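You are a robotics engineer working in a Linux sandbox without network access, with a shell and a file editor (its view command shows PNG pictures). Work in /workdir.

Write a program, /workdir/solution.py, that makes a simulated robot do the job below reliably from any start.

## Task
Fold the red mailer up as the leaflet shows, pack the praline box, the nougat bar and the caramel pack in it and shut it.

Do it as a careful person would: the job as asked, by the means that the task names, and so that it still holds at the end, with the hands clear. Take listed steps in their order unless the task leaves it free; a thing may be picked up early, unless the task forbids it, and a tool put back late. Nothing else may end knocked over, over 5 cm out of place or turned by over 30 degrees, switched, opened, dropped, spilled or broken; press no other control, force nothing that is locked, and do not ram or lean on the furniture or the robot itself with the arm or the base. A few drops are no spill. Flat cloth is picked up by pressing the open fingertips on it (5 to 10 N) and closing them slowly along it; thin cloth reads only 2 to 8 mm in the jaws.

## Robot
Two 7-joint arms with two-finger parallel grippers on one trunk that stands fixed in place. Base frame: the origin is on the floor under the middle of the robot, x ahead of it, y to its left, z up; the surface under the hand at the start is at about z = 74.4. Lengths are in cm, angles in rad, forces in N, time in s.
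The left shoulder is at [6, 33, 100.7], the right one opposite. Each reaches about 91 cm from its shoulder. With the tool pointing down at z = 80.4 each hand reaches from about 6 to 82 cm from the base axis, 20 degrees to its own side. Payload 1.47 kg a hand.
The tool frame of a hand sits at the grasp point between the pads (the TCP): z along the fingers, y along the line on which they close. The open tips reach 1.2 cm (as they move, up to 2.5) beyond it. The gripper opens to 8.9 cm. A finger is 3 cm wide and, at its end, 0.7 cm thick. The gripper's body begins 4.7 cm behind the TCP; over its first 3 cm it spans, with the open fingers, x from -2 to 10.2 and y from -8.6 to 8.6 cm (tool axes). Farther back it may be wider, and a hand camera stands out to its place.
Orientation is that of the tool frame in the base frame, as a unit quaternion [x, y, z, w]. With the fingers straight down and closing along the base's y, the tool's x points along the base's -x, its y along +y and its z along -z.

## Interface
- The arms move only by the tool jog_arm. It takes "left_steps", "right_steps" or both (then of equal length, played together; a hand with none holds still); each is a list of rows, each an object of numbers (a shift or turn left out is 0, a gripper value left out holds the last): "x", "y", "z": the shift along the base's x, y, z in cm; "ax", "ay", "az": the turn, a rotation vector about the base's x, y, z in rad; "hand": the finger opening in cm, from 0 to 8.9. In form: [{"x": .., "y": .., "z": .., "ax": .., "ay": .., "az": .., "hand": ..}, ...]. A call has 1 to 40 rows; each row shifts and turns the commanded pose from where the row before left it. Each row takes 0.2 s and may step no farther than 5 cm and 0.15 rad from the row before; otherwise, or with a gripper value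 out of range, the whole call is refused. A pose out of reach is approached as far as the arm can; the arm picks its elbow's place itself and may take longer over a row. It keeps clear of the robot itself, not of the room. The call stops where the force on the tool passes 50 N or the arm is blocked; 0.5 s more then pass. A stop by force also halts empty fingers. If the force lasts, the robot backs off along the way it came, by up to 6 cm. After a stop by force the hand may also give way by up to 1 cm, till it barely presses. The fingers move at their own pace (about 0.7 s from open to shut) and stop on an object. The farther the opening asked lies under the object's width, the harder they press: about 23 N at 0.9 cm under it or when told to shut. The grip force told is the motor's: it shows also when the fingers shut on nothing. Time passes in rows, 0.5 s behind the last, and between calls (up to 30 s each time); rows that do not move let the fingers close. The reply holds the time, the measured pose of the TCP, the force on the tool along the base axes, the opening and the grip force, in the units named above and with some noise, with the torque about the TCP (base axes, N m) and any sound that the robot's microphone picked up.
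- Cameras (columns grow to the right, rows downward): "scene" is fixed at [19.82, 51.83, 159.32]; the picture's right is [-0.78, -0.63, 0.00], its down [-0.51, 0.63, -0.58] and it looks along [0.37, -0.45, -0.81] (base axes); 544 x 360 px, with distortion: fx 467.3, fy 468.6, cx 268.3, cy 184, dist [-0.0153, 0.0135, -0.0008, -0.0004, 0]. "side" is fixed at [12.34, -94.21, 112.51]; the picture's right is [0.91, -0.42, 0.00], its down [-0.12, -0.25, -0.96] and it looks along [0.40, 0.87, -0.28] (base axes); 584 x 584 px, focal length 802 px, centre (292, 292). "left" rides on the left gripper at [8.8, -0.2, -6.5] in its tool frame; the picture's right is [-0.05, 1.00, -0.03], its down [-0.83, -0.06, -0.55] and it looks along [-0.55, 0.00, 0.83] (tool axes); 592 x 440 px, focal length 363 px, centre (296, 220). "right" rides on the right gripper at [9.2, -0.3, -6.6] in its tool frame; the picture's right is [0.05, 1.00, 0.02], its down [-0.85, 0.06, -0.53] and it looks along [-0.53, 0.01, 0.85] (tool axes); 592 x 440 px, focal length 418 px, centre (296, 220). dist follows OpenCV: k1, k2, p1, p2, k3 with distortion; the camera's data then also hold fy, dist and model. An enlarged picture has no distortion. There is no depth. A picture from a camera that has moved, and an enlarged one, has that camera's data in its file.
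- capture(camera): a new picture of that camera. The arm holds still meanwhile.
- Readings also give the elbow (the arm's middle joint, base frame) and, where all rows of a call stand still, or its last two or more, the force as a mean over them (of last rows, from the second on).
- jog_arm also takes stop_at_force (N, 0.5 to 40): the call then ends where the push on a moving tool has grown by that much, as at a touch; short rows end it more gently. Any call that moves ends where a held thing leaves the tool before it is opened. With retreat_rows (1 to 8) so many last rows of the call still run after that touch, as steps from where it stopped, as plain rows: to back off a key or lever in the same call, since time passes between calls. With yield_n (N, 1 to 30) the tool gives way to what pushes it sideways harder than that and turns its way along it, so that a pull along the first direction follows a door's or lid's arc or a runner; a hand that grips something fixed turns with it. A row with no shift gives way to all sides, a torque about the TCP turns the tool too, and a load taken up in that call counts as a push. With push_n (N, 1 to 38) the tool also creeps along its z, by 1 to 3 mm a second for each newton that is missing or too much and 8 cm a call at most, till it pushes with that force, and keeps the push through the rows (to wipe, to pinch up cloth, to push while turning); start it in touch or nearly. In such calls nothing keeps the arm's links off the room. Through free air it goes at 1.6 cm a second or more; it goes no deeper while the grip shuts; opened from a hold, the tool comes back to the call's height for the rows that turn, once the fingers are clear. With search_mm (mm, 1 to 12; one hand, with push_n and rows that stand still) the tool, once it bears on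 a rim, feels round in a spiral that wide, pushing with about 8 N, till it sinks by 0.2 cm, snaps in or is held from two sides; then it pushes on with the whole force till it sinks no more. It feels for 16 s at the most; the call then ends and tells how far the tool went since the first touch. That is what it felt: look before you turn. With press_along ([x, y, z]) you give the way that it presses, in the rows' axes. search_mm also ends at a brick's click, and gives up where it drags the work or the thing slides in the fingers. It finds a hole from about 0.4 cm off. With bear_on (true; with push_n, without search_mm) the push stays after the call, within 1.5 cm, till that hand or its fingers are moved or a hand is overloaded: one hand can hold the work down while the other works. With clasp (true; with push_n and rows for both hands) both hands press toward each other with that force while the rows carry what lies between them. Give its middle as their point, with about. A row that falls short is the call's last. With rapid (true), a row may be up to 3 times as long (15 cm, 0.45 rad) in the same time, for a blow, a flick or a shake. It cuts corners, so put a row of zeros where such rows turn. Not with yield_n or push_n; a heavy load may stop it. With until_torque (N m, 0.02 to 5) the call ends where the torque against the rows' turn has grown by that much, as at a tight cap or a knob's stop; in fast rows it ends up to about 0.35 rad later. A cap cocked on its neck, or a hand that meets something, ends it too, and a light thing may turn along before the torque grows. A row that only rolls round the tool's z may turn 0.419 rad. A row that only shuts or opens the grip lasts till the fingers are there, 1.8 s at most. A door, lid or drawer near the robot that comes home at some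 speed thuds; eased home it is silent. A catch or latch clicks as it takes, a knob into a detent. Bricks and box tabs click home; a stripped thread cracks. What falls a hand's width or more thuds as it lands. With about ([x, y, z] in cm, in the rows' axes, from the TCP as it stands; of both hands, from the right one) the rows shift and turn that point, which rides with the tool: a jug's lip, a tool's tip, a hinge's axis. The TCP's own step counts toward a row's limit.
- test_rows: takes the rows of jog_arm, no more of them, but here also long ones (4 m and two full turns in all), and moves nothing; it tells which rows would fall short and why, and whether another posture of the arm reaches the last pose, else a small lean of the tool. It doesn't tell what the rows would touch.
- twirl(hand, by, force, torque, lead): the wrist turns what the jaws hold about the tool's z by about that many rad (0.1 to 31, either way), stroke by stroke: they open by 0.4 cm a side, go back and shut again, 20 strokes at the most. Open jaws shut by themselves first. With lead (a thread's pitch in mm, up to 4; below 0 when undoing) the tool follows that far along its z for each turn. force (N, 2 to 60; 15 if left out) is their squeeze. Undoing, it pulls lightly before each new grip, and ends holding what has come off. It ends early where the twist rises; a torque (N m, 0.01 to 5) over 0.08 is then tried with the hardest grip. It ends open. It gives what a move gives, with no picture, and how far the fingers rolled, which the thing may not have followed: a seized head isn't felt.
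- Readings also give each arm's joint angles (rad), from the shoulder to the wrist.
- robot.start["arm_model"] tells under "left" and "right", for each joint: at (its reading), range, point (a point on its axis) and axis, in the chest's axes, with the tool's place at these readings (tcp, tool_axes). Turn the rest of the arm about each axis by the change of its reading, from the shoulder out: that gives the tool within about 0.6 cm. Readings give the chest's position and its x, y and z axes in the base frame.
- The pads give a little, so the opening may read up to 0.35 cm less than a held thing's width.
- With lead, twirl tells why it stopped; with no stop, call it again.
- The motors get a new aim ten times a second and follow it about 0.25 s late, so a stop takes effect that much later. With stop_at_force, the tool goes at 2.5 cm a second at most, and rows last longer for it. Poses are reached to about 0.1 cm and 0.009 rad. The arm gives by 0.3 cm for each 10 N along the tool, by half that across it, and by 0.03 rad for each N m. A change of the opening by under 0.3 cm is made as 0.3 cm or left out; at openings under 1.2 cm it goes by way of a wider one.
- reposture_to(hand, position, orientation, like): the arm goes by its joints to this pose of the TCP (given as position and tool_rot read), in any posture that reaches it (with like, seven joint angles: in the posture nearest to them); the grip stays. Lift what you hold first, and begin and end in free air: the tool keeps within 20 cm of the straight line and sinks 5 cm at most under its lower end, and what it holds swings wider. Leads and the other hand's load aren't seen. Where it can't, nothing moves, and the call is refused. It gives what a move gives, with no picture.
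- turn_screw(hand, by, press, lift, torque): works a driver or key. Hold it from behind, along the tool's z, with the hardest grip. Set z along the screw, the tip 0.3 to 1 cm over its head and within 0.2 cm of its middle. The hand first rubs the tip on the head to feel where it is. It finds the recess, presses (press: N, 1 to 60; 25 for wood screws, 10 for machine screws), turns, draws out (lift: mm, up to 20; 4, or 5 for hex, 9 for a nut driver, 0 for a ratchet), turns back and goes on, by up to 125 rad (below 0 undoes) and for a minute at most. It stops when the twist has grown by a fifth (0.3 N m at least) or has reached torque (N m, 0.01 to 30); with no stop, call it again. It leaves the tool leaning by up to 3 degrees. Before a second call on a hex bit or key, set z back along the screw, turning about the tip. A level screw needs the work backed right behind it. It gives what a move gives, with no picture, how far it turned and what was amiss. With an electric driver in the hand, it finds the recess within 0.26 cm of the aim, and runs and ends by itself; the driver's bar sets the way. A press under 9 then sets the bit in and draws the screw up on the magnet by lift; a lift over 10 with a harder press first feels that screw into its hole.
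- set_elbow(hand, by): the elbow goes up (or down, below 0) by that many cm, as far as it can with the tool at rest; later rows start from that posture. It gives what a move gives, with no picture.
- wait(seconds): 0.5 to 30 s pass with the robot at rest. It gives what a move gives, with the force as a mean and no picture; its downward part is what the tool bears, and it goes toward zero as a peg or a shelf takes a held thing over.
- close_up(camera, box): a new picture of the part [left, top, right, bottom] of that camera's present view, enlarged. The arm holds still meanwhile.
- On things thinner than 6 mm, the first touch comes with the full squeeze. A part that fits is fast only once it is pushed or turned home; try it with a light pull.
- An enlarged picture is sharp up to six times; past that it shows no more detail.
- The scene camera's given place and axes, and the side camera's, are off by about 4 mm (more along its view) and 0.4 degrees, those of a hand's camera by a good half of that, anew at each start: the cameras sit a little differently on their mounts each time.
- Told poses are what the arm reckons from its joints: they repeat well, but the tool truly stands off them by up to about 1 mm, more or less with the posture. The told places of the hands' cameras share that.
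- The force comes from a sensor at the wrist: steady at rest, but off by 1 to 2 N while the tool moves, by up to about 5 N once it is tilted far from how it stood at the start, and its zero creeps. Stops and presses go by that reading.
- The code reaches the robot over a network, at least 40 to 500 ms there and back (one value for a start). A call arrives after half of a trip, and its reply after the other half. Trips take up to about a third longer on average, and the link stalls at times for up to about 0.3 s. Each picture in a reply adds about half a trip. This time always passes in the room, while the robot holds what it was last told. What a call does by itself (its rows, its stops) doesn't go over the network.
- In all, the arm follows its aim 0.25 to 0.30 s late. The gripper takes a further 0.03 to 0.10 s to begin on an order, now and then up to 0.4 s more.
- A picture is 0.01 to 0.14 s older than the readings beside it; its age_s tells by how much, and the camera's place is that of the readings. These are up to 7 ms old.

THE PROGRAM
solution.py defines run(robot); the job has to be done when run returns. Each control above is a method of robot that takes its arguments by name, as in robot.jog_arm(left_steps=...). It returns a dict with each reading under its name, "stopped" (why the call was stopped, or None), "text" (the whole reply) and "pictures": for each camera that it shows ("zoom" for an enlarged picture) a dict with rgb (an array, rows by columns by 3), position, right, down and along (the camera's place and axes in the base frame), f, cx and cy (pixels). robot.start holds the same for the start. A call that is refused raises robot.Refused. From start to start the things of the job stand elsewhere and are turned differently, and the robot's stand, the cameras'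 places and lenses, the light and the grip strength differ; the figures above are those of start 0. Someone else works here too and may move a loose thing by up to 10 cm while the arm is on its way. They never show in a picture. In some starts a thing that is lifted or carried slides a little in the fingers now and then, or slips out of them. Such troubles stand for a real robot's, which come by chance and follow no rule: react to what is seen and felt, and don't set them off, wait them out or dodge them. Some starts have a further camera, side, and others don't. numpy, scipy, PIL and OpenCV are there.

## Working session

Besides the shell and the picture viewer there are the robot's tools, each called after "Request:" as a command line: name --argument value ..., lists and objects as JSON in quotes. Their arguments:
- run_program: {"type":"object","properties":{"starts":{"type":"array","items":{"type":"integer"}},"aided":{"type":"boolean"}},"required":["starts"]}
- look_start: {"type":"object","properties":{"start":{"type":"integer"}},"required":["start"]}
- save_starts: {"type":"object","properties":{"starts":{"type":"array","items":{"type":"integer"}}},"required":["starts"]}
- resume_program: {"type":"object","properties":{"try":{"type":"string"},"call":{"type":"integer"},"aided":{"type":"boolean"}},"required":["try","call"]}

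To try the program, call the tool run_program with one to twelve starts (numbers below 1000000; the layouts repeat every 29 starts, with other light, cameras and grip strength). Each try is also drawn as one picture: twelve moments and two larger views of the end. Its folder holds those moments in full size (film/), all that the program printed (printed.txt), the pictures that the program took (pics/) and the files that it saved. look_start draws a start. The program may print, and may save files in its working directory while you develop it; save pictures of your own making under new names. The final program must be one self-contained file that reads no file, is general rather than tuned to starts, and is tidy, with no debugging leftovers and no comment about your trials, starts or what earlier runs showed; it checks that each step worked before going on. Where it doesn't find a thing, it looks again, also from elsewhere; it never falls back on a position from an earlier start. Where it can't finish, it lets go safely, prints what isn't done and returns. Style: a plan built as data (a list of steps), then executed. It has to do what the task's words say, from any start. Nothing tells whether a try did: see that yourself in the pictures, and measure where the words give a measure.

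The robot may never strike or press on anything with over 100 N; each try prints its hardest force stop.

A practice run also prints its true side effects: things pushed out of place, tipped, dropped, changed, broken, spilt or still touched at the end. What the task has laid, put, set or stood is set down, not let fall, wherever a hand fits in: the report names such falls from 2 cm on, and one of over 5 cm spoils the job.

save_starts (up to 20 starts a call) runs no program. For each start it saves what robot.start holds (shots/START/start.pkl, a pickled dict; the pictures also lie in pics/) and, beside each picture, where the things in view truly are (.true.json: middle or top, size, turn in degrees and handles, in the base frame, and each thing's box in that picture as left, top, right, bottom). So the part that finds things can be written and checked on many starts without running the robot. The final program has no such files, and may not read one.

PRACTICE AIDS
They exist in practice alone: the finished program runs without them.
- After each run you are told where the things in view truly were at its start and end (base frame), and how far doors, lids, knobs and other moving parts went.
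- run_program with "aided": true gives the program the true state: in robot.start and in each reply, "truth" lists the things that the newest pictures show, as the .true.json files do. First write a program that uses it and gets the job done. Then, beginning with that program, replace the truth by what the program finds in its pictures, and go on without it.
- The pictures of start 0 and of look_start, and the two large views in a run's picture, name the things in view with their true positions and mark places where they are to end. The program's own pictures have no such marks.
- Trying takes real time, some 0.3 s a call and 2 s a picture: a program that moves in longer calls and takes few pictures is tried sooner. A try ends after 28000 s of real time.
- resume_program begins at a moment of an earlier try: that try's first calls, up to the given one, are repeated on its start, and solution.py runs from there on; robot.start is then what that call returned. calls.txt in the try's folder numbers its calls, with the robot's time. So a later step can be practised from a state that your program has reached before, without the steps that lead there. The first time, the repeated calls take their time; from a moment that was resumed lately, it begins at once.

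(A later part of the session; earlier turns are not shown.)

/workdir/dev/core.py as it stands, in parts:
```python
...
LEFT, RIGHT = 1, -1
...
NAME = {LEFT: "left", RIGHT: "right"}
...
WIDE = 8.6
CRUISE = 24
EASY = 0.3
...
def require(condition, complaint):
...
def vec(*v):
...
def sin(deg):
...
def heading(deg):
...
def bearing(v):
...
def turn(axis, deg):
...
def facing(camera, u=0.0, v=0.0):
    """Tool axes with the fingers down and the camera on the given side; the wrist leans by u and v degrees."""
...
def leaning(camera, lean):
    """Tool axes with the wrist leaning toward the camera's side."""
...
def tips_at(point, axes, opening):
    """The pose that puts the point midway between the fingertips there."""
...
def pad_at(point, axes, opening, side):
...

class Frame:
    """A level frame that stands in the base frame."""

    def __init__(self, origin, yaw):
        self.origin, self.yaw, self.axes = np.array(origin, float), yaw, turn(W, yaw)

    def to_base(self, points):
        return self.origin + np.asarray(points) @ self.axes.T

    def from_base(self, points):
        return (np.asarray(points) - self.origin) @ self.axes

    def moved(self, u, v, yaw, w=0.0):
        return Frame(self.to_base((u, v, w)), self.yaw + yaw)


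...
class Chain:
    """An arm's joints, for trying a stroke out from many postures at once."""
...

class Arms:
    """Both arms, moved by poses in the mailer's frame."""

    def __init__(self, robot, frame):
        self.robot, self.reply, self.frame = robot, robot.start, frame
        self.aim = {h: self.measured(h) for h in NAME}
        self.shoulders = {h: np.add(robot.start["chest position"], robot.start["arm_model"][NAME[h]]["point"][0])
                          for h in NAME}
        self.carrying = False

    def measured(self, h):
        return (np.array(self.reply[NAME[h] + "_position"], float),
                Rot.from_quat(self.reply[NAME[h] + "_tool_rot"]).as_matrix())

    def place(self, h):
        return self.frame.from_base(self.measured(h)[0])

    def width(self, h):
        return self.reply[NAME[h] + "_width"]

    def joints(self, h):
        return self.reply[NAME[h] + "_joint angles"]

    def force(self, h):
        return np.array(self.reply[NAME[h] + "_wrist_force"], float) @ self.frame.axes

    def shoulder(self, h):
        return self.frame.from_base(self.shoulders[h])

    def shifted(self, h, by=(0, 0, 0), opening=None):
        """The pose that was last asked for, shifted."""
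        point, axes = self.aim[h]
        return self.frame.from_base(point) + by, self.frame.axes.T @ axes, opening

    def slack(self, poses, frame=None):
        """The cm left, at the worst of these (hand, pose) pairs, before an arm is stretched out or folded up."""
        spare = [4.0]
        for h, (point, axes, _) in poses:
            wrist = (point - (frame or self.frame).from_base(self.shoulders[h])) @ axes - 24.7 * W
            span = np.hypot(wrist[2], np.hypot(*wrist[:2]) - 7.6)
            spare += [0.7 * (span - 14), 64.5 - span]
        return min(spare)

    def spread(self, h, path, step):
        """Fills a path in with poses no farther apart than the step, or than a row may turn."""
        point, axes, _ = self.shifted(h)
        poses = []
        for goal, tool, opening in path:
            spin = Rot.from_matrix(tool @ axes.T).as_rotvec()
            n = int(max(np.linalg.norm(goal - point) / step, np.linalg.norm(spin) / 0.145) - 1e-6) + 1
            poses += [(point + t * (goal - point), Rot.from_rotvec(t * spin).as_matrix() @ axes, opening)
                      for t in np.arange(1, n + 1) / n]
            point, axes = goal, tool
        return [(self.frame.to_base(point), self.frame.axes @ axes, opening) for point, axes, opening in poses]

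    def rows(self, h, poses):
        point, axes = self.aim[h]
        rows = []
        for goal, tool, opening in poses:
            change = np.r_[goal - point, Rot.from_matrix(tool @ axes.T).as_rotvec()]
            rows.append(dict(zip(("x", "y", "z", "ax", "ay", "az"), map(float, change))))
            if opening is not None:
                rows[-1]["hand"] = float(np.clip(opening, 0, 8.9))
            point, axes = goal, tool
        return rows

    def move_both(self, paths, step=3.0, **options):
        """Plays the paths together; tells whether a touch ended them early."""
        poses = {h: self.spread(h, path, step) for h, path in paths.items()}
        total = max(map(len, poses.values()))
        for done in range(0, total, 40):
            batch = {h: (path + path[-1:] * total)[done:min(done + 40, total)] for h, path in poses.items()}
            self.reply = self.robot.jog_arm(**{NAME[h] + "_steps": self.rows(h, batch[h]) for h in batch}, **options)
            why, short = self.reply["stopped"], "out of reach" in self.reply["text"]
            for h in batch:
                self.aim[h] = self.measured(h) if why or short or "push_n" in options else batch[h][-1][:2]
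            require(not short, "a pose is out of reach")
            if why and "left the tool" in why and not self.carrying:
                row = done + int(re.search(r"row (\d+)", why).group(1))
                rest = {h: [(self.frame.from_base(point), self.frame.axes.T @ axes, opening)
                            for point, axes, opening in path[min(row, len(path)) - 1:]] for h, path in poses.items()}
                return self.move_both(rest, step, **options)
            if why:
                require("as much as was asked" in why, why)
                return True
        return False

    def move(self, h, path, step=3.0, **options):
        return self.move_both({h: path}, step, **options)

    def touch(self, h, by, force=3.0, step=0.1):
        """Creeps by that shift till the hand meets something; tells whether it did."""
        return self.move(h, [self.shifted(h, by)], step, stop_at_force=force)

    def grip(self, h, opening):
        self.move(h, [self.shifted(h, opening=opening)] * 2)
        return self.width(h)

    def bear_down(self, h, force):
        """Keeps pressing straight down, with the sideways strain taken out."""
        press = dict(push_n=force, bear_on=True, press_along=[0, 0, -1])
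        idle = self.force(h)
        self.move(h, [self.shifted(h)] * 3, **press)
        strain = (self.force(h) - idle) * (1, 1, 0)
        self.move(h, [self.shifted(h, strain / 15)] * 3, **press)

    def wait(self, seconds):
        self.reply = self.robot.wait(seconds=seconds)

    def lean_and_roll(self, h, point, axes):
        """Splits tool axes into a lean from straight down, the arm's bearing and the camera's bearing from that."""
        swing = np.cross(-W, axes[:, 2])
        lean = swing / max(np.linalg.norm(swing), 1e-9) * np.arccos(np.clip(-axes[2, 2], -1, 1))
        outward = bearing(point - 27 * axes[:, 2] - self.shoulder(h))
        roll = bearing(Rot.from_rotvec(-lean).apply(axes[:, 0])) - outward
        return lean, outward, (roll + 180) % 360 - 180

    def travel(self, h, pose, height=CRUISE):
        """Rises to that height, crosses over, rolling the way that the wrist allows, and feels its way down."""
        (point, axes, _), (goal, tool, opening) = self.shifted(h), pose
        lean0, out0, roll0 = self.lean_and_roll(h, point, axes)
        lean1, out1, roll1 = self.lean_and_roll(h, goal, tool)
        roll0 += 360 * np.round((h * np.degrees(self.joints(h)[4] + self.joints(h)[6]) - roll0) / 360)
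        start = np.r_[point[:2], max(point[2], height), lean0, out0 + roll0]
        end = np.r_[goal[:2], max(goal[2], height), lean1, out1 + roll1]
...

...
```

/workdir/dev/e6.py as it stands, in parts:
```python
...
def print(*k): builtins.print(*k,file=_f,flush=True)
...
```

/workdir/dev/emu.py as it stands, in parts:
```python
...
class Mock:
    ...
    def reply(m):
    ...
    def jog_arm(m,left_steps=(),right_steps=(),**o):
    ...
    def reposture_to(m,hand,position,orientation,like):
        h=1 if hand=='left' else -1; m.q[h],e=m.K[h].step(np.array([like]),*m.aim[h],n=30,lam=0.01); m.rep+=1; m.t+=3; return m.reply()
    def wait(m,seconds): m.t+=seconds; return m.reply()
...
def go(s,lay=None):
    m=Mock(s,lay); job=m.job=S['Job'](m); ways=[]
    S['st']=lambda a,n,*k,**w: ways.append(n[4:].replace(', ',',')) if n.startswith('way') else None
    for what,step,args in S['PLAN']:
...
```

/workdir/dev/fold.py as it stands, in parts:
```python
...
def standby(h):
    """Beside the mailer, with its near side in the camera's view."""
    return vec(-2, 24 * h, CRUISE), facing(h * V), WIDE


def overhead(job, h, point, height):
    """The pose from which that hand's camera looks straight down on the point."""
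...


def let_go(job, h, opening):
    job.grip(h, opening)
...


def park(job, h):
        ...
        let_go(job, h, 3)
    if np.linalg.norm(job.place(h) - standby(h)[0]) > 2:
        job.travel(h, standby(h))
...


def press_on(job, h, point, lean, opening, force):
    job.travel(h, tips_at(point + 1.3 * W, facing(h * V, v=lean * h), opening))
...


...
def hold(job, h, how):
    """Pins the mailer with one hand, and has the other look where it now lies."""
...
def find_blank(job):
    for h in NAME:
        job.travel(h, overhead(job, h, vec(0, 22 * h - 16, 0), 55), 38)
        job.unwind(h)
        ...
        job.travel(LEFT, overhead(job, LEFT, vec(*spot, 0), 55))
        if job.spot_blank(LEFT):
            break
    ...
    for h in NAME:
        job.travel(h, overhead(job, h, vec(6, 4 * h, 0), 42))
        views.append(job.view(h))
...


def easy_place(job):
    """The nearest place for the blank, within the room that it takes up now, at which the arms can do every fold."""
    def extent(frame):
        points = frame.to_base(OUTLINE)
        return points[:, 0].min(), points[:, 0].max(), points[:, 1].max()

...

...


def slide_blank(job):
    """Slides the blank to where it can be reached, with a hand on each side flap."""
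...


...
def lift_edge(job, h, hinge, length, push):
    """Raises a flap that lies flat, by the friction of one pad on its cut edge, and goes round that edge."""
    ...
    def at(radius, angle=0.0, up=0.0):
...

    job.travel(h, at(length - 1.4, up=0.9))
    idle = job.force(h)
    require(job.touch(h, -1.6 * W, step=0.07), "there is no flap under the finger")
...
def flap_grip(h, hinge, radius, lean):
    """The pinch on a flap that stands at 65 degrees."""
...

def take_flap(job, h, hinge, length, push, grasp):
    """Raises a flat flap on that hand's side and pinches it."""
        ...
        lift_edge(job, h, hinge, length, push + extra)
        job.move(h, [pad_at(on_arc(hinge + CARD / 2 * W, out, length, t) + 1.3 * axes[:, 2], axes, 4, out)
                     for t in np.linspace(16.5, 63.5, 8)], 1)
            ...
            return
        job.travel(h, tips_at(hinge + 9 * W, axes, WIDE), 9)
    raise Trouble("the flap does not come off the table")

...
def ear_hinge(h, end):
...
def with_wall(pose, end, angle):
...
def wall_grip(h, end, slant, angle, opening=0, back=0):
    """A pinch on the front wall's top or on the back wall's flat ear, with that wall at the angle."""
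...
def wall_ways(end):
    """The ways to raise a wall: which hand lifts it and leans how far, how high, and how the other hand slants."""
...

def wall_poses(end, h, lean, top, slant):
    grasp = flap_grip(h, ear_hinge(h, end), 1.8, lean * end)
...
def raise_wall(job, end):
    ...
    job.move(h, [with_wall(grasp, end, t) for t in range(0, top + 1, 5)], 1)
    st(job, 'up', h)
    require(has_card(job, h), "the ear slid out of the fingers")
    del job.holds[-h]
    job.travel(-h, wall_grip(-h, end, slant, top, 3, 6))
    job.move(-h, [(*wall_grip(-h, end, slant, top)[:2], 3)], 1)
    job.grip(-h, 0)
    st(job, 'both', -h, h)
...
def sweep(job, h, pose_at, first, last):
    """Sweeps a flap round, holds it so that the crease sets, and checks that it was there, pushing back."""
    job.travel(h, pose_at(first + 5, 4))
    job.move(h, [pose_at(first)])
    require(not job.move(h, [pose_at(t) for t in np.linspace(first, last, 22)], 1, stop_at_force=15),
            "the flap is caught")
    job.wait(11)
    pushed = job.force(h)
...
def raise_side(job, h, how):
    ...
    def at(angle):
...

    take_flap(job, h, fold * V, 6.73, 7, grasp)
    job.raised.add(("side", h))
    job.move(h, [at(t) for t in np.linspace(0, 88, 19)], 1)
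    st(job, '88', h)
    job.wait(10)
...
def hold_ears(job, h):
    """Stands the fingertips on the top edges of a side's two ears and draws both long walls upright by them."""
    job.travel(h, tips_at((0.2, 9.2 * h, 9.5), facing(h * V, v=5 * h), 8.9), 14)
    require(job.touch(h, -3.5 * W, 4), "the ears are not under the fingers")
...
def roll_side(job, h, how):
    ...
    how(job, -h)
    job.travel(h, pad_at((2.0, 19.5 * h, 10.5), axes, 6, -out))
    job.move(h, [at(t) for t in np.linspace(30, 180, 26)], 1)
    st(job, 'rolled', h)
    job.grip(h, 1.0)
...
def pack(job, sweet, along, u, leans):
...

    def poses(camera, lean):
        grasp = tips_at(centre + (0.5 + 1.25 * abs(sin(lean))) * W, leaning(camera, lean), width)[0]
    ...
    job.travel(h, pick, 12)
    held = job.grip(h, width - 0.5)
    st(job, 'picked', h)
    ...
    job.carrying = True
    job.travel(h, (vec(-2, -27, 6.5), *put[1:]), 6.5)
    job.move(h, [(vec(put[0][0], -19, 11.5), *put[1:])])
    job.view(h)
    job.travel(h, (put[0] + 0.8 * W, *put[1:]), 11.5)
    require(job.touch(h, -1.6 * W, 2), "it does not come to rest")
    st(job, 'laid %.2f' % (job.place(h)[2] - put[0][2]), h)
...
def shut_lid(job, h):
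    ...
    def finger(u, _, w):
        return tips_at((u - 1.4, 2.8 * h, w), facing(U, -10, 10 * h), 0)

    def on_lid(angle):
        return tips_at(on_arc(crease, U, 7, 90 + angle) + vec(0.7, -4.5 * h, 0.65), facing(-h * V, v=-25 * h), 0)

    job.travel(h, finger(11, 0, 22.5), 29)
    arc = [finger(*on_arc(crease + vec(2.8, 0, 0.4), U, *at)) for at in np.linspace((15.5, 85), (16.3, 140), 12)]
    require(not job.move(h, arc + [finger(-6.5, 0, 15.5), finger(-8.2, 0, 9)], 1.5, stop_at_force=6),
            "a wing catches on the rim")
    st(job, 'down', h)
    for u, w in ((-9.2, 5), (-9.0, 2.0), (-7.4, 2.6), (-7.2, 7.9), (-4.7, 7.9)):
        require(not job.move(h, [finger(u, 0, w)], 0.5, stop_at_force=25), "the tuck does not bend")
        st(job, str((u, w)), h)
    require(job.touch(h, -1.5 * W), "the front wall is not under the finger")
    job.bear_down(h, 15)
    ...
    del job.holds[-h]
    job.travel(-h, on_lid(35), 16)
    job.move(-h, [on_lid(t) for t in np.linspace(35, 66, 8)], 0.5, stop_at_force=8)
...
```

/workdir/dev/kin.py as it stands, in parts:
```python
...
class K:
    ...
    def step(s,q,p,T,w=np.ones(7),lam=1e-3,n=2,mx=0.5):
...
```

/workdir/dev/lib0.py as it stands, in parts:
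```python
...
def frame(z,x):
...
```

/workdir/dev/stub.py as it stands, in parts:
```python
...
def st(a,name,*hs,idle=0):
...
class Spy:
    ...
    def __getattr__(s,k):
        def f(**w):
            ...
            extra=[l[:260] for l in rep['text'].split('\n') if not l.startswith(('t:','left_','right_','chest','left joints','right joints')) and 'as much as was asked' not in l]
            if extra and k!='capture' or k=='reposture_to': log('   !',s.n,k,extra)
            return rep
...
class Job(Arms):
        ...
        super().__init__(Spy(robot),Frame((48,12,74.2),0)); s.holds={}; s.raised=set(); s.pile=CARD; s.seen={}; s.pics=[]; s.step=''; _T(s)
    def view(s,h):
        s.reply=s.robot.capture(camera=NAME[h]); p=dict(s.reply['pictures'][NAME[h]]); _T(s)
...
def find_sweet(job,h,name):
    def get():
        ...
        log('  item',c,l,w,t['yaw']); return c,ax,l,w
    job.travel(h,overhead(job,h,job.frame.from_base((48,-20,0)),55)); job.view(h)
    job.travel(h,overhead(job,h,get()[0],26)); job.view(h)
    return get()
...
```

View /tmp/m.png

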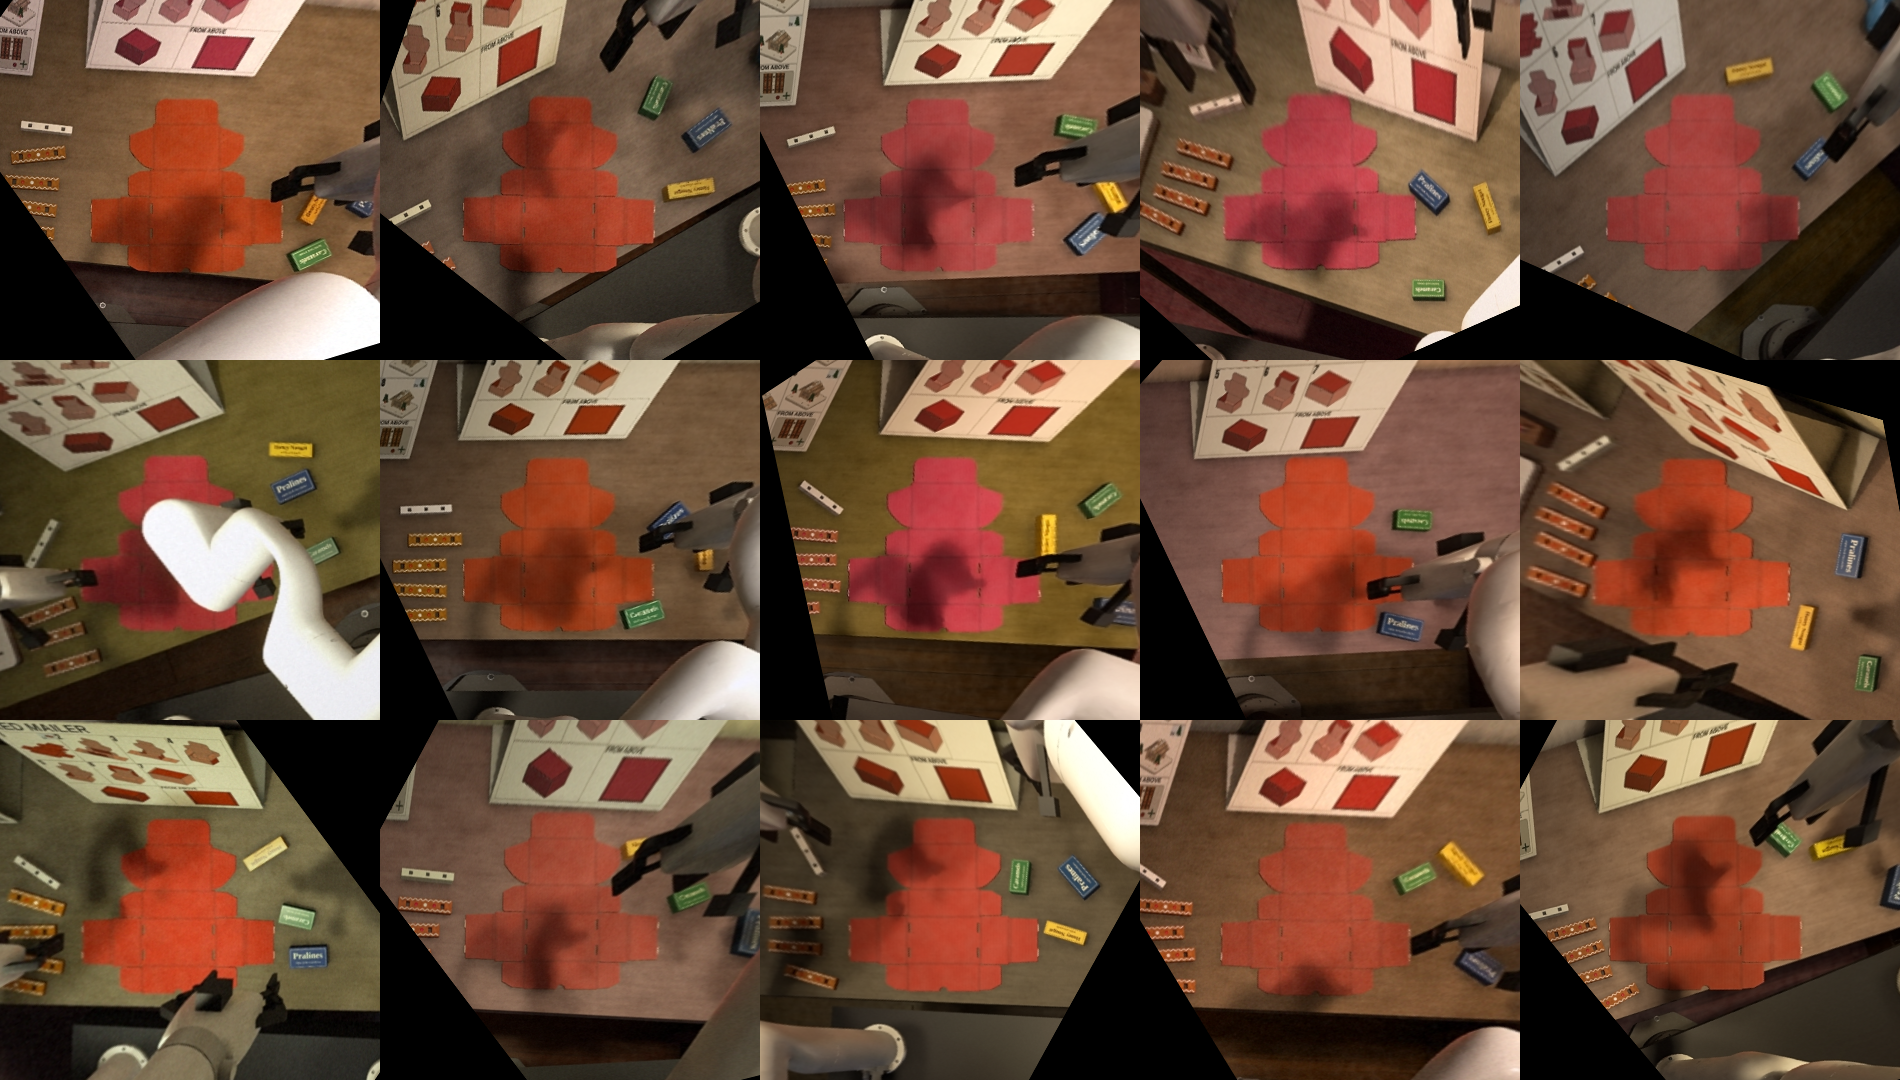

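View /workdir/start0/pics/000_side.png

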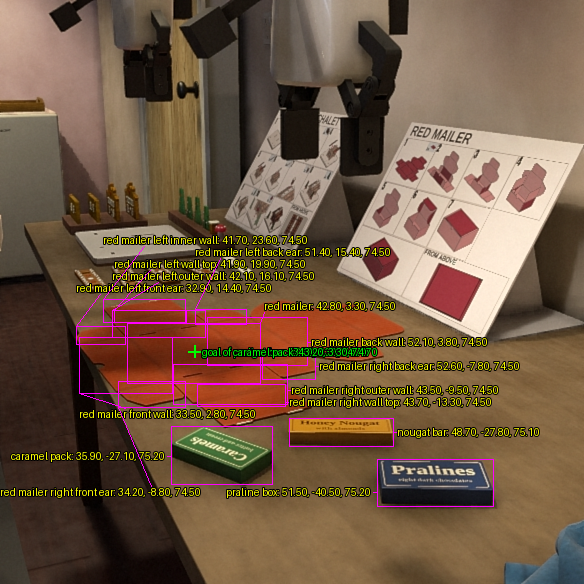

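```bash
cd /workdir; python3 - <<'E'
s=open('dev/core.py').read()
a=s.index('class Arms:')
s=s[:a].replace('CRUISE = 24','CRUISE = 31')
s=s.replace('''class Frame:
    """A level''','''def lifted(pose, height):
    return vec(*pose[0][:2], max(pose[0][2], height)), *pose[1:]


def spread(path, step):
    """Fills a path in, from after its first pose, so that no two poses are farther apart than a row may go."""
    poses = []
    for (point, axes, _), (goal, tool, opening) in zip(path, path[1:]):
        spin = Rot.from_matrix(tool @ axes.T).as_rotvec()
        n = int(max(np.linalg.norm(goal - point) / step, np.linalg.norm(spin) / 0.145) - 1e-6) + 1
        poses += [(point + t * (goal - point), Rot.from_rotvec(t * spin).as_matrix() @ axes, opening)
                  for t in np.arange(1, n + 1) / n]
    return poses


class Frame:
    """A level''')
s=s.replace('''    def moved(self, u''','''    def poses_to_base(self, poses):
        return [(self.to_base(point), self.axes @ axes, opening) for point, axes, opening in poses]

    def moved(self, u''')
s+='''class Arms:
    """Both arms, moved by poses in the mailer's frame."""

    def __init__(self, robot, frame):
        self.robot, self.reply, self.frame = robot, robot.start, frame
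        self.aim = {h: self.measured(h) for h in NAME}
        self.chains = {h: Chain(robot.start["arm_model"][NAME[h]], robot.start["chest position"]) for h in NAME}
        self.carrying = False

    def measured(self, h):
        return (np.array(self.reply[NAME[h] + "_position"], float),
                Rot.from_quat(self.reply[NAME[h] + "_tool_rot"]).as_matrix())

    def place(self, h):
        return self.frame.from_base(self.measured(h)[0])

    def width(self, h):
        return self.reply[NAME[h] + "_width"]

    def force(self, h):
        return np.array(self.reply[NAME[h] + "_wrist_force"], float) @ self.frame.axes

    def shoulder(self, h):
        return self.frame.from_base(self.chains[h].shoulder)

    def shifted(self, h, by=(0, 0, 0), opening=None):
        """The pose that was last asked for, shifted."""
        point, axes = self.aim[h]
        return self.frame.from_base(point) + by, self.frame.axes.T @ axes, opening

    def rows(self, h, poses):
        point, axes = self.aim[h]
        rows = []
        for goal, tool, opening in poses:
            change = np.r_[goal - point, Rot.from_matrix(tool @ axes.T).as_rotvec()]
            rows.append(dict(zip(("x", "y", "z", "ax", "ay", "az"), map(float, change))))
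            if opening is not None:
                rows[-1]["hand"] = float(np.clip(opening, 0, 8.9))
            point, axes = goal, tool
        return rows

    def move_both(self, paths, step=3.0, **options):
        """Plays the paths together; tells whether a touch ended them early."""
        todo = {h: self.frame.poses_to_base(spread([self.shifted(h), *path], step)) for h, path in paths.items()}
        while any(todo.values()):
            count = min(40, max(map(len, todo.values())))
            batch = {h: (poses + poses[-1:] * count)[:count] for h, poses in todo.items() if poses}
            self.reply = self.robot.jog_arm(**{NAME[h] + "_steps": self.rows(h, batch[h]) for h in batch}, **options)
            why, short = self.reply["stopped"], "out of reach" in self.reply["text"]
            for h in batch:
                self.aim[h] = self.measured(h) if why or short or "push_n" in options else batch[h][-1][:2]
            require(not short, "a pose is out of reach")
            if why and "left the tool" in why and not self.carrying:
                count = int(re.search(r"row (\\d+)", why).group(1)) - 1
            elif why:
                require("as much as was asked" in why, why)
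                return True
            todo = {h: poses[count:] for h, poses in todo.items()}
        return False

    def move(self, h, path, step=3.0, **options):
        return self.move_both({h: path}, step, **options)

    def touch(self, h, by, force=3.0, step=0.1):
        """Creeps by that shift till the hand meets something; tells whether it did."""
        return self.move(h, [self.shifted(h, by)], step, stop_at_force=force)

    def grip(self, h, opening):
        self.move(h, [self.shifted(h, opening=opening)] * 2)
        return self.width(h)

    def bear_down(self, h, force):
        """Keeps pressing straight down, with the sideways strain taken out."""
        press = dict(push_n=force, bear_on=True, press_along=[0, 0, -1])
        idle = self.force(h)
        self.move(h, [self.shifted(h)] * 3, **press)
        strain = (self.force(h) - idle) * (1, 1, 0)
        self.move(h, [self.shifted(h, strain / 15)] * 3, **press)

    def wait(self, seconds):
        self.reply = self.robot.wait(seconds=seconds)

    def aloft(self, h, pose):
        """The pose lifted clear of everything, and drawn in where the arm would not reach that far."""
        point, axes, opening = lifted(pose, CRUISE)
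        while True:
            wrist = (point - self.shoulder(h)) @ axes - 24.7 * W
            if np.hypot(wrist[2], np.hypot(*wrist[:2]) - 7.6) < 62.5:
                return point, axes, opening
            point = point - 0.3 * heading(bearing(point - self.shoulder(h)))

    def way_down(self, h, pose):
        return [self.aloft(h, pose)] + [lifted(pose, max(pose[0][2] + 3, 11)), pose] * int(pose[0][2] < CRUISE)

    def posture(self, h, stroke):
        path = self.way_down(h, stroke[0]) + list(stroke[1:]) + [self.aloft(h, stroke[-1])]
        return self.chains[h].posture(self.frame.poses_to_base(path[:1] + spread(path, 6)))

    def easiest(self, ways, strokes):
        """The first way whose strokes leave the joints enough leeway, or else the one that leaves the most."""
        best = (-np.inf, None)
        for way in ways:
            leeway = EASY
            for h, stroke in strokes(way).items():
                if leeway > best[0]:
                    leeway = min(leeway, self.posture(h, stroke)[0])
            if leeway > best[0]:
                best = (leeway, way)
            if leeway == EASY:
                break
        st(self, 'way %.2f %s' % best)
        return best[1]

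    def rise(self, h):
        if self.shifted(h)[0][2] < CRUISE - 0.5:
            self.move(h, self.way_down(h, self.shifted(h))[1::-1], 4.5)

    def descend(self, h, pose):
        require(not self.move(h, [pose], 1, stop_at_force=10), "something is in the hand's way")

    def travel(self, h, *stroke):
        """Crosses over to the start of a stroke, in a posture that suits all of it, and feels its way down."""
        self.rise(h)
        leeway, joints = self.posture(h, stroke)
        above, *down = self.way_down(h, stroke[0])
        point, axes, _ = self.frame.poses_to_base([above])[0]
        self.reply = self.robot.reposture_to(hand=NAME[h], position=point.tolist(), like=joints.tolist(),
                                             orientation=Rot.from_matrix(axes).as_quat().tolist())
        self.aim[h] = self.measured(h) if self.reply["stopped"] else (point, axes)
        require(not self.reply["stopped"], self.reply["stopped"])
        if leeway < EASY: st(self, 'tight %s %.2f' % (NAME[h], leeway))
        self.move(h, down[:1] or [above], 4.5)
        if down:
            self.descend(h, down[1])
'''
open('dev/core.py','w').write(s)

f=open('dev/fold.py').read()
def rep(a,b):
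    global f
    assert f.count(a)==1,a
    f=f.replace(a,b)
def between(a,b,new):
    global f
    i=f.index(a); j=f.index(b,i); f=f[:i]+new+f[j:]
rep("vec(-2, 24 * h, CRUISE)","vec(-2, 22 * h, CRUISE)")
between('def overhead','def let_go','''def hover(job, h, point, height):
    """Brings that hand's camera to where it looks straight down on the point."""
    def pose(roll):
        axes = leaning(heading(bearing(point - job.shoulder(h)) + roll), -32)
        return vec(*point[:2], height) - axes @ (9, 0, -6.5), axes, WIDE

    job.travel(h, pose(job.easiest((0, -45 * h, -90 * h, -120 * h, 90 * h), lambda roll: {h: [pose(roll)]})))


''')
between('    if np.linalg.norm(job.place(h) - standby','def press_on','''    if np.linalg.norm(job.place(h) - job.aloft(h, standby(h))[0]) > 2:
        job.travel(h, standby(h))


''')
between('''    for h in NAME:
        job.travel(h, overhead(job, h, vec(0, 22''','        if job.spot_blank','''    hover(job, RIGHT, vec(0, -38, 0), 55)
    for spot in ((0, 6), (12, 12), (-8, 0), (10, -6)):
        hover(job, LEFT, vec(*spot, 0), 55)
''')
rep("job.travel(h, overhead(job, h, vec(6, 4 * h, 0), 42))","hover(job, h, vec(6, 4 * h, 0), 42)")
rep("    job.travel(h, at(length - 1.4, up=0.9))\n","    job.descend(h, at(length - 1.4, up=0.9))\n")
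between('def take_flap','        job.move(h, [pad_at(on_arc','''def flap_stroke(h, hinge, length, lift):
    """The key poses of raising a flap and then lifting by it."""
    axes = facing(U, v=6 * h)
    return [pad_at(hinge + (length - 1.4) * h * V + up * W, axes, WIDE, h * V) for up in (7, 0)] + lift


def take_flap(job, h, hinge, length, push, lift):
    """Raises a flat flap on that hand's side and pinches it, ready for the lift."""
    axes, out, grasp = facing(U, v=25 * h), h * V, lift[0]
    across = grasp[1][:, 1] * np.sign(grasp[1][:, 1] @ out)
    stroke = flap_stroke(h, hinge, length, lift)
    job.travel(h, *stroke)
    for extra in (0, 1.5, 3, 0):
        lift_edge(job, h, hinge, length, push + extra)
''')
rep("        job.travel(h, tips_at(hinge + 9 * W, axes, WIDE), 9)\n","        job.move(h, [job.shifted(h, 5 * W), stroke[0]], 1.5)\n")
between('def wall_poses','    st(job, \'up\'','''def wall_lift(end, h, lean, top):
    grasp = flap_grip(h, ear_hinge(h, end), 1.8, lean * end)
    return [with_wall(grasp, end, t) for t in range(0, top + 1, 5)]


def wall_strokes(end, h, lean, top, slant):
    return {h: flap_stroke(h, ear_hinge(h, end), 5.45, wall_lift(end, h, lean, top)[::2]),
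            -h: [wall_grip(-h, end, slant, angle, 3, back) for angle, back in ((top, 6), (top, 0), (133, 0), (80, 0))]}


def raise_wall(job, end):
    """One hand lifts the wall by an ear; the other takes it over and bends it well past upright, so that it stays."""
    h, lean, top, slant = way = job.easiest(wall_ways(end), lambda way: wall_strokes(end, *way))
    lift, takeover = wall_lift(end, h, lean, top), wall_strokes(end, *way)[-h]
    hold(job, -h, hold_base)
    take_flap(job, h, ear_hinge(h, end), 5.45, 5, lift)
    job.raised.add(("wall", end))
    job.move(h, lift, 1)
''')
rep('''    job.travel(-h, wall_grip(-h, end, slant, top, 3, 6))
    job.move(-h, [(*wall_grip(-h, end, slant, top)[:2], 3)], 1)
''','''    job.travel(-h, *takeover)
    job.move(-h, [takeover[1]], 1)
''')
rep('''    job.travel(h, pose_at(first + 5, 4))
    job.move(h, [pose_at(first)])
    require(not job.move(h, [pose_at(t) for t in np.linspace(first, last, 22)], 1, stop_at_force=15),
            "the flap is caught")
''','''    arc = [pose_at(t) for t in np.linspace(first, last, 22)]
    job.travel(h, pose_at(first + 5, 4), *arc[::3])
    job.move(h, arc[:1])
    require(not job.move(h, arc, 1, stop_at_force=15), "the flap is caught")
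''')
rep('''    take_flap(job, h, fold * V, 6.73, 7, grasp)
    job.raised.add(("side", h))
    job.move(h, [at(t) for t in np.linspace(0, 88, 19)], 1)
''','''    lift = [at(t) for t in np.linspace(0, 88, 19)]
    take_flap(job, h, fold * V, 6.73, 7, lift)
    job.raised.add(("side", h))
    job.move(h, lift, 1)
''')
rep("facing(h * V, v=5 * h), 8.9), 14)","facing(h * V, v=5 * h), 8.9))")
rep('''    job.travel(h, pad_at((2.0, 19.5 * h, 10.5), axes, 6, -out))
    job.move(h, [at(t) for t in np.linspace(30, 180, 26)], 1)
''','''    roll = [at(t) for t in np.linspace(30, 180, 26)]
    job.travel(h, pad_at((2.0, 19.5 * h, 10.5), axes, 6, -out), *roll[::5])
    job.move(h, roll, 1)
''')
between('    def poses(camera, lean):','    held = job.grip','''    def stroke(way):
        lean, sign, turning, longer = way
        camera = sign * axis
        grasp = tips_at(centre + (0.5 + 1.25 * abs(sin(lean))) * W, leaning(camera, lean), width)[0]
        angle = (bearing(along) - bearing(camera) + 180) % 360 - 180
        angle -= longer * 360 * np.sign(angle)
        clear = vec(grasp[0] if turning is None else turning, np.clip(grasp[1], -40, -29), 6.5)
        place = vec(u, 0, job.pile) + turn(W, angle) @ (grasp - centre)
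        return ([(point, leaning(camera, lean), None) for point in (grasp, vec(*grasp[:2], 6.5))]
                + [(clear, turn(W, t) @ leaning(camera, lean), None) for t in np.linspace(0, angle, 4)]
                + [(point, leaning(along, lean), None) for point in
                   (vec(place[0], -23, 6.5), vec(place[0], -19, 11.5), vec(*place[:2], 11.5), place)])

    axis = axis * np.sign(axis @ centre)
    ways = [(lean, sign, turning, longer) for turning, lean, longer, sign
            in itertools.product((None, 8, 18), leans, (0, 1), (1, -1))]
    pick, *carry, over, put = path = stroke(job.easiest(ways, lambda way: {h: stroke(way)}))
    job.travel(h, (*pick[:2], width + 1.8), *path[1:])
''')
rep('''    job.travel(h, (vec(-2, -27, 6.5), *put[1:]), 6.5)
    job.move(h, [(vec(put[0][0], -19, 11.5), *put[1:])])
    job.view(h)
    job.travel(h, (put[0] + 0.8 * W, *put[1:]), 11.5)
''','''    job.move(h, carry)
    job.view(h)
    job.move(h, [over])
    job.descend(h, (put[0] + 0.8 * W, *put[1:]))
''')
between('''        return tips_at((u - 1.4, 2.8 * h, w)''','''    def on_lid''','''        return tips_at((u - 1.4, 2.8 * h, w), facing(U, -10, np.interp(w, (9, 20), (10, 35)) * h), 0)

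''')
rep('''    job.travel(h, finger(11, 0, 22.5), 29)
''','')
rep('''    require(not job.move(h, arc + [finger(-6.5, 0, 15.5), finger(-8.2, 0, 9)], 1.5, stop_at_force=6),
            "a wing catches on the rim")
''','''    arc += [finger(-6.5, 0, 15.5), finger(-8.2, 0, 9)]
    bend = [finger(u, 0, w) for u, w in ((-9.2, 5), (-9.0, 2.0), (-7.4, 2.6), (-7.2, 7.9), (-4.7, 7.9))]
    job.travel(h, finger(11, 0, 26), arc[0], *arc[-3:], *bend)
    job.move(h, [finger(11, 0, 22.5)])
    require(not job.move(h, arc, 1.5, stop_at_force=6), "a wing catches on the rim")
''')
rep('''    for u, w in ((-9.2, 5), (-9.0, 2.0), (-7.4, 2.6), (-7.2, 7.9), (-4.7, 7.9)):
        require(not job.move(h, [finger(u, 0, w)], 0.5, stop_at_force=25), "the tuck does not bend")
        st(job, str((u, w)), h)
''','''    for pose in bend:
        require(not job.move(h, [pose], 0.5, stop_at_force=25), "the tuck does not bend")
        st(job, 'bend', h)
''')
rep("job.travel(-h, on_lid(35), 16)","job.travel(-h, on_lid(35), on_lid(90))")
between('def easy_place','def slide_blank','''def easy_place(job):
    return job.frame


''')
open('dev/fold.py','w').write(f)
t=open('dev/stub.py').read()
t=t.replace("job.travel(h,overhead(job,h,job.frame.from_base((48,-20,0)),55))","hover(job,h,job.frame.from_base((48,-20,0)),55)").replace("job.travel(h,overhead(job,h,get()[0],26))","hover(job,h,get()[0],30)")
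t=t.replace("    def view(s,h):","    def joints(s,h): return s.reply[NAME[h]+'_joint angles']\n    def view(s,h):").replace(" or k=='reposture_to'","")
open('dev/stub.py','w').write(t)
e=open('dev/emu.py').read()
e=e.replace("h=1 if hand=='left' else -1; m.q[h]","h=1 if hand=='left' else -1; m.aim[h]=[np.array(position),Rot.from_quat(orientation).as_matrix()]; m.q[h]")
e=e.replace("ways.append(n[4:].replace(', ',',')) if n.startswith('way') else None","ways.append('{%s %s}'%(''.join(x[0] for x in a.step.split() if x!='the'),n.replace(', ',',').replace('way ','').replace('0.30 ','').replace('tight ',''))) if n.startswith(('way','tight')) and n!='way 0.30 0' else None")
open('dev/emu.py','w').write(e)
E
time python3 dev/emu.py
```

```text
0 (42.8, 3.3, 3) t=900 rep=61 {ffm -45} {rfw 0.01 (-1,25,70,0)} {rfw left 0.30} {rfw right 0.01} {rfw left 0.11} {rbw 0.19 (1,35,60,39)} {rbw left 0.21} {rbw right 0.19} {frbei left 0.30} {frbei right 0.29} {frfei right 0.15} {flbei left 0.16} {flfei left 0.01} {rlsw left 0.20} {rliwi left 0.08} {rrsw right 0.30} {rriwi left 0.21} {rriwi right 0.22} {ppb 45} {ppb 0.21 (12,1,None,1)} {ppb right 0.21} {pnb 90} {pnb (0,1,None,0)} {pcp 120} {pcp 0.12 (20,1,8,0)} {pcp right 0.12} {flwi right 0.29} {flwi left 0.14} {frwi left 0.24} {frwi right 0.29} {sl left 0.21} {sl right 0.19} 
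      
1 (34.1, 10.9, -30) t=894 rep=59 {ffm -45} {ffm 45} {rfw -0.02 (-1,35,80,39)} {rfw left 0.19} {rfw right 0.15} {rfw left -0.02} {rbw 0.17 (-1,15,60,39)} {rbw left 0.19} {rbw right 0.17} {rbw left 0.19} {frbei left 0.19} {frbei right -0.07} {frfei right 0.18} {flbei left 0.03} {flfei left -0.03} {rlsw left 0.24} {rliwi left 0.01} {rrsw left 0.18} {rrsw right -0.15} {rriwi left 0.24} {rriwi right 0.05} {ppb 120} {ppb -0.19 (12,1,None,1)} {ppb right -0.19} {pnb 120} {pnb 0.05 (-20,1,None,0)} {pnb right 0.05} {pcp 90} {pcp 0.15 (-20,1,None,0)} {pcp right 0.15} {flwi left -0.03} {frwi left -0.01} {frwi right 0.11} {sl left 0.24} {sl right 0.29} {sl left 0.22} 
      [pack praline box R X,j1] [pack nougat bar R X,j1] [pack caramel pack R X,j7]
2 (40.9, 18.4, 0) t=903 rep=61 {ffm -45} {rfw -0.12 (-1,35,80,0)} {rfw left 0.17} {rfw left -0.12} {rbw 0.10 (1,35,60,39)} {rbw left 0.10} {frbei left 0.17} {flbei left -0.01} {flfei left -0.12} {rlsw left 0.20} {rliwi left 0.01} {rrsw left 0.18} {rriwi left 0.14} {ppb 90} {ppb 0.18 (12,1,8,1)} {ppb right 0.18} {pnb 90} {pnb (0,1,None,0)} {pcp (0,1,None,0)} {flwi left -0.06} {frwi left -0.01} {sl left 0.14} {sl left 0.16} 
      
3 (49.6, 13, 12) t=900 rep=61 {rfw 0.23 (-1,35,80,0)} {rfw right 0.30} {rfw left 0.23} {rbw 0.25 (1,25,70,39)} {rbw left 0.25} {flbei left 0.21} {flfei left 0.06} {rliwi left 0.15} {rriwi left 0.28} {ppb (12,-1,None,0)} {pnb (0,1,None,0)} {pcp 90} {pcp 0.26 (-20,1,8,0)} {pcp right 0.26} {flwi left 0.19} {frwi left 0.27} {sl left 0.28} {sl left 0.30} 
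      
4 (56.7, 24.1, -47) t=894 rep=58 {biwr right 0.30} {rfw (1,25,60,39)} {rbw -0.34 (1,35,60,39)} {rbw right 0.30} {rbw left -0.34} {frbei right 0.18} {flbei right 0.30} {flbei left -0.42} {rlsw left -0.05} {rrsw right -0.04} {ppb 45} {ppb -0.19 (12,1,8,1)} {ppb right -0.19} {pnb 0.29 (20,1,18,1)} {pnb right 0.29} {pcp 45} {pcp (20,1,18,1)} {flwi left -0.20} {frwi right 0.21} {sl right 0.29} 
      [raise front wall L X,j4] [raise back wall L X,j4] [fold left back ear i L X,j2,j4] [fold left front ear  L X,j4] [raise left side wall L X] [raise right side wal R X] [pack praline box R X] [pack nougat bar R X] [fold left wing in L X] [shut lid R X,j4]
5 (44.7, 23.1, -15) t=898 rep=61 {ffm -45} {rfw 0.19 (-1,35,80,39)} {rfw left 0.19} {rbw (1,35,60,39)} {flbei left 0.25} {flfei left 0.15} {rlsw left 0.30} {rliwi left 0.19} {ppb (12,-1,None,0)} {pnb (0,1,None,0)} {pcp 90} {pcp (0,1,None,0)} {flwi left 0.15} {frwi left 0.18} 
      
6 (44.1, 17.1, 0) t=896 rep=61 {ffm -45} {rfw -0.01 (-1,35,80,0)} {rfw left 0.28} {rfw left -0.01} {rbw 0.21 (1,35,60,39)} {rbw left 0.21} {frbei left 0.28} {flbei left 0.09} {flfei left -0.02} {rlsw left 0.30} {rliwi left 0.13} {rrsw left 0.30} {rriwi left 0.23} {ppb (12,-1,None,0)} {pnb 90} {pnb (0,1,None,0)} {pcp 90} {pcp (-20,1,None,0)} {flwi left 0.05} {frwi left 0.10} {sl left 0.23} {sl left 0.27} 
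      [fold left wing in R X,j4]
7 (48.7, 26.7, 8) t=916 rep=61 {rfw 0.07 (-1,35,80,39)} {rfw right 0.24} {rfw left 0.07} {rbw 0.27 (1,35,70,39)} {rbw left 0.27} {flbei left 0.19} {flfei left 0.09} {rliwi left 0.22} {ppb 90} {ppb (12,1,None,1)} {pnb (10,-1,None,1)} {pcp (10,-1,8,1)} {flwi left 0.13} {frwi left 0.18} 
      [raise front wall R X,j4]
8 (51.7, 10.4, -3) t=901 rep=61 {rfw (-1,35,80,0)} {rbw (1,15,60,39)} {flfei left 0.26} {ppb 90} {ppb (12,-1,8,0)} {pnb 90} {pnb (0,-1,None,0)} {pcp (0,1,None,0)} {flwi left 0.29} 
      
9 (43.8, 24.8, 19) t=905 rep=61 {ffm -45} {rfw -0.08 (-1,35,80,0)} {rfw left 0.14} {rfw left -0.08} {rbw 0.06 (1,35,70,39)} {rbw left 0.06} {frbei left 0.14} {flbei left -0.04} {flfei left -0.17} {rlsw left 0.12} {rliwi left -0.03} {rrsw left 0.17} {rriwi left 0.07} {ppb (12,1,None,1)} {pnb 45} {pnb (0,-1,None,0)} {pcp 90} {pcp (20,-1,8,0)} {flwi left -0.08} {frwi left -0.02} {sl left 0.07} {sl left 0.12} 
      [raise front wall R X,j6]
10 (37.6, 21.8, 3) t=899 rep=61 {ffm -90} {rfw -0.25 (-1,45,90,39)} {rfw left 0.04} {rfw left -0.25} {rbw 0.00 (1,25,60,39)} {rbw left 0.00} {rbw right 0.28} {frbei left 0.04} {flbei left -0.12} {flfei left -0.24} {rlsw left 0.08} {rliwi left -0.13} {rrsw left 0.04} {rriwi left 0.02} {ppb 90} {ppb 0.28 (12,-1,8,0)} {ppb right 0.28} {pnb (0,1,None,0)} {pcp 45} {pcp (0,1,None,0)} {flwi left -0.21} {frwi left -0.07} {sl left 0.02} {sl left 0.03} 
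      [raise front wall R X,j6] [fold right wing in L X,j1] [shut lid L X,j1]
11 (47.9, 18.8, -3) t=901 rep=61 {ffm -45} {rfw 0.13 (-1,35,80,39)} {rfw left 0.13} {rbw (1,35,60,39)} {flbei left 0.22} {flfei left 0.13} {rliwi left 0.26} {ppb 90} {ppb (12,1,8,1)} {pnb (0,1,None,0)} {pcp (0,1,None,0)} {flwi left 0.17} {frwi left 0.22} 
      
12 (34.3, 18.2, 3) t=900 rep=61 {ffm -90} {rfw -0.25 (-1,35,80,0)} {rfw left -0.06} {rfw right 0.22} {rfw left -0.25} {rbw -0.12 (1,25,60,39)} {rbw left -0.12} {rbw right 0.20} {frbei left -0.06} {flbei left -0.26} {flfei left -0.35} {rlsw left -0.06} {rliwi left -0.22} {rrsw left -0.04} {rrsw right 0.26} {rriwi left -0.09} {rriwi right 0.28} {ppb 45} {ppb 0.26 (12,-1,None,0)} {ppb right 0.26} {pnb 90} {pnb (-10,1,None,0)} {pcp 45} {pcp (0,1,None,0)} {flwi left -0.31} {frwi left -0.08} {sl left -0.09} {sl left -0.07} 
      [raise front wall L X,j2,j7] [raise back wall L j7] [fold left wing in L j4] [fold right wing in L X,j1] [shut lid R j1] [shut lid L X,j1,j7]
13 (52, 21.2, -2) t=900 rep=61 {rfw 0.24 (-1,35,80,39)} {rfw left 0.24} {rbw (1,15,60,39)} {flfei left 0.26} {ppb 90} {ppb (12,-1,8,0)} {pnb (0,1,None,0)} {pcp (0,1,None,0)} 
      
14 (36.1, 13.7, -22) t=895 rep=59 {ffm -45} {rfw -0.04 (-1,45,90,39)} {rfw left 0.17} {rfw right 0.24} {rfw left -0.04} {rbw 0.15 (-1,15,60,39)} {rbw left 0.17} {rbw right 0.30} {rbw left 0.15} {frbei left 0.17} {frbei right 0.16} {frfei right 0.25} {flbei left 0.01} {flfei left -0.05} {rlsw left 0.24} {rliwi left -0.00} {rrsw left 0.17} {rrsw right -0.02} {rriwi left 0.22} {rriwi right 0.09} {ppb 0.29 120} {ppb right 0.29} {ppb -0.08 (12,1,18,1)} {ppb right -0.08} {pnb 90} {pnb (-20,1,None,0)} {pcp 45} {pcp (-20,-1,None,0)} {flwi left -0.05} {frwi left -0.02} {frwi right 0.28} {sl left 0.22} {sl right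 0.30} {sl left 0.20} 
      
real	3m47.540s
user	3m44.924s
sys	0m0.231s
```

```bash
cd /workdir; cat > dev/e7.py <<'E'

def run(robot):
    job=Job(robot); job.frame=Frame((0,0,74.4),0); out=[]
    job.travel(-1,(vec(40,-35,31),facing(U),WIDE))
    h=1; sh=job.shoulder(h)*(1,1,0)
    for b in (-25,):
      for roll in (0,45,90,135,170):
        job.travel(h,(sh+42*heading(b)+31*W,facing(heading(b+roll)),5))
        for lean in (-20,0,20):
          for z in (3,14):
            ax=turn(np.cross(W,heading(b)),lean)@facing(heading(b+roll))
            R=np.arange(40,6,-1.0)
            poses=[(sh+r*heading(b)+z*W,ax,None) for r in R]
            rep=robot.test_rows(left_steps=job.rows(h,job.frame.poses_to_base(poses)))
            m=re.search(r'row (\d+): ([^;]*)',rep['text'])
            if roll==0 and lean==0 and z==3: print(rep['text'][:700])
            if m: print(roll,lean,z,R[int(m.group(1))-1],m.group(2)[-14:] if 'body' in m.group(2) else m.group(2)[:14]); out.append((b,roll,lean,z,R[int(m.group(1))-1],m.group(2),job.joints(h)))
    pickle.dump(out,open('near.pkl','wb'))
E
dev/mk e7.py
```

```text
(no output)
```

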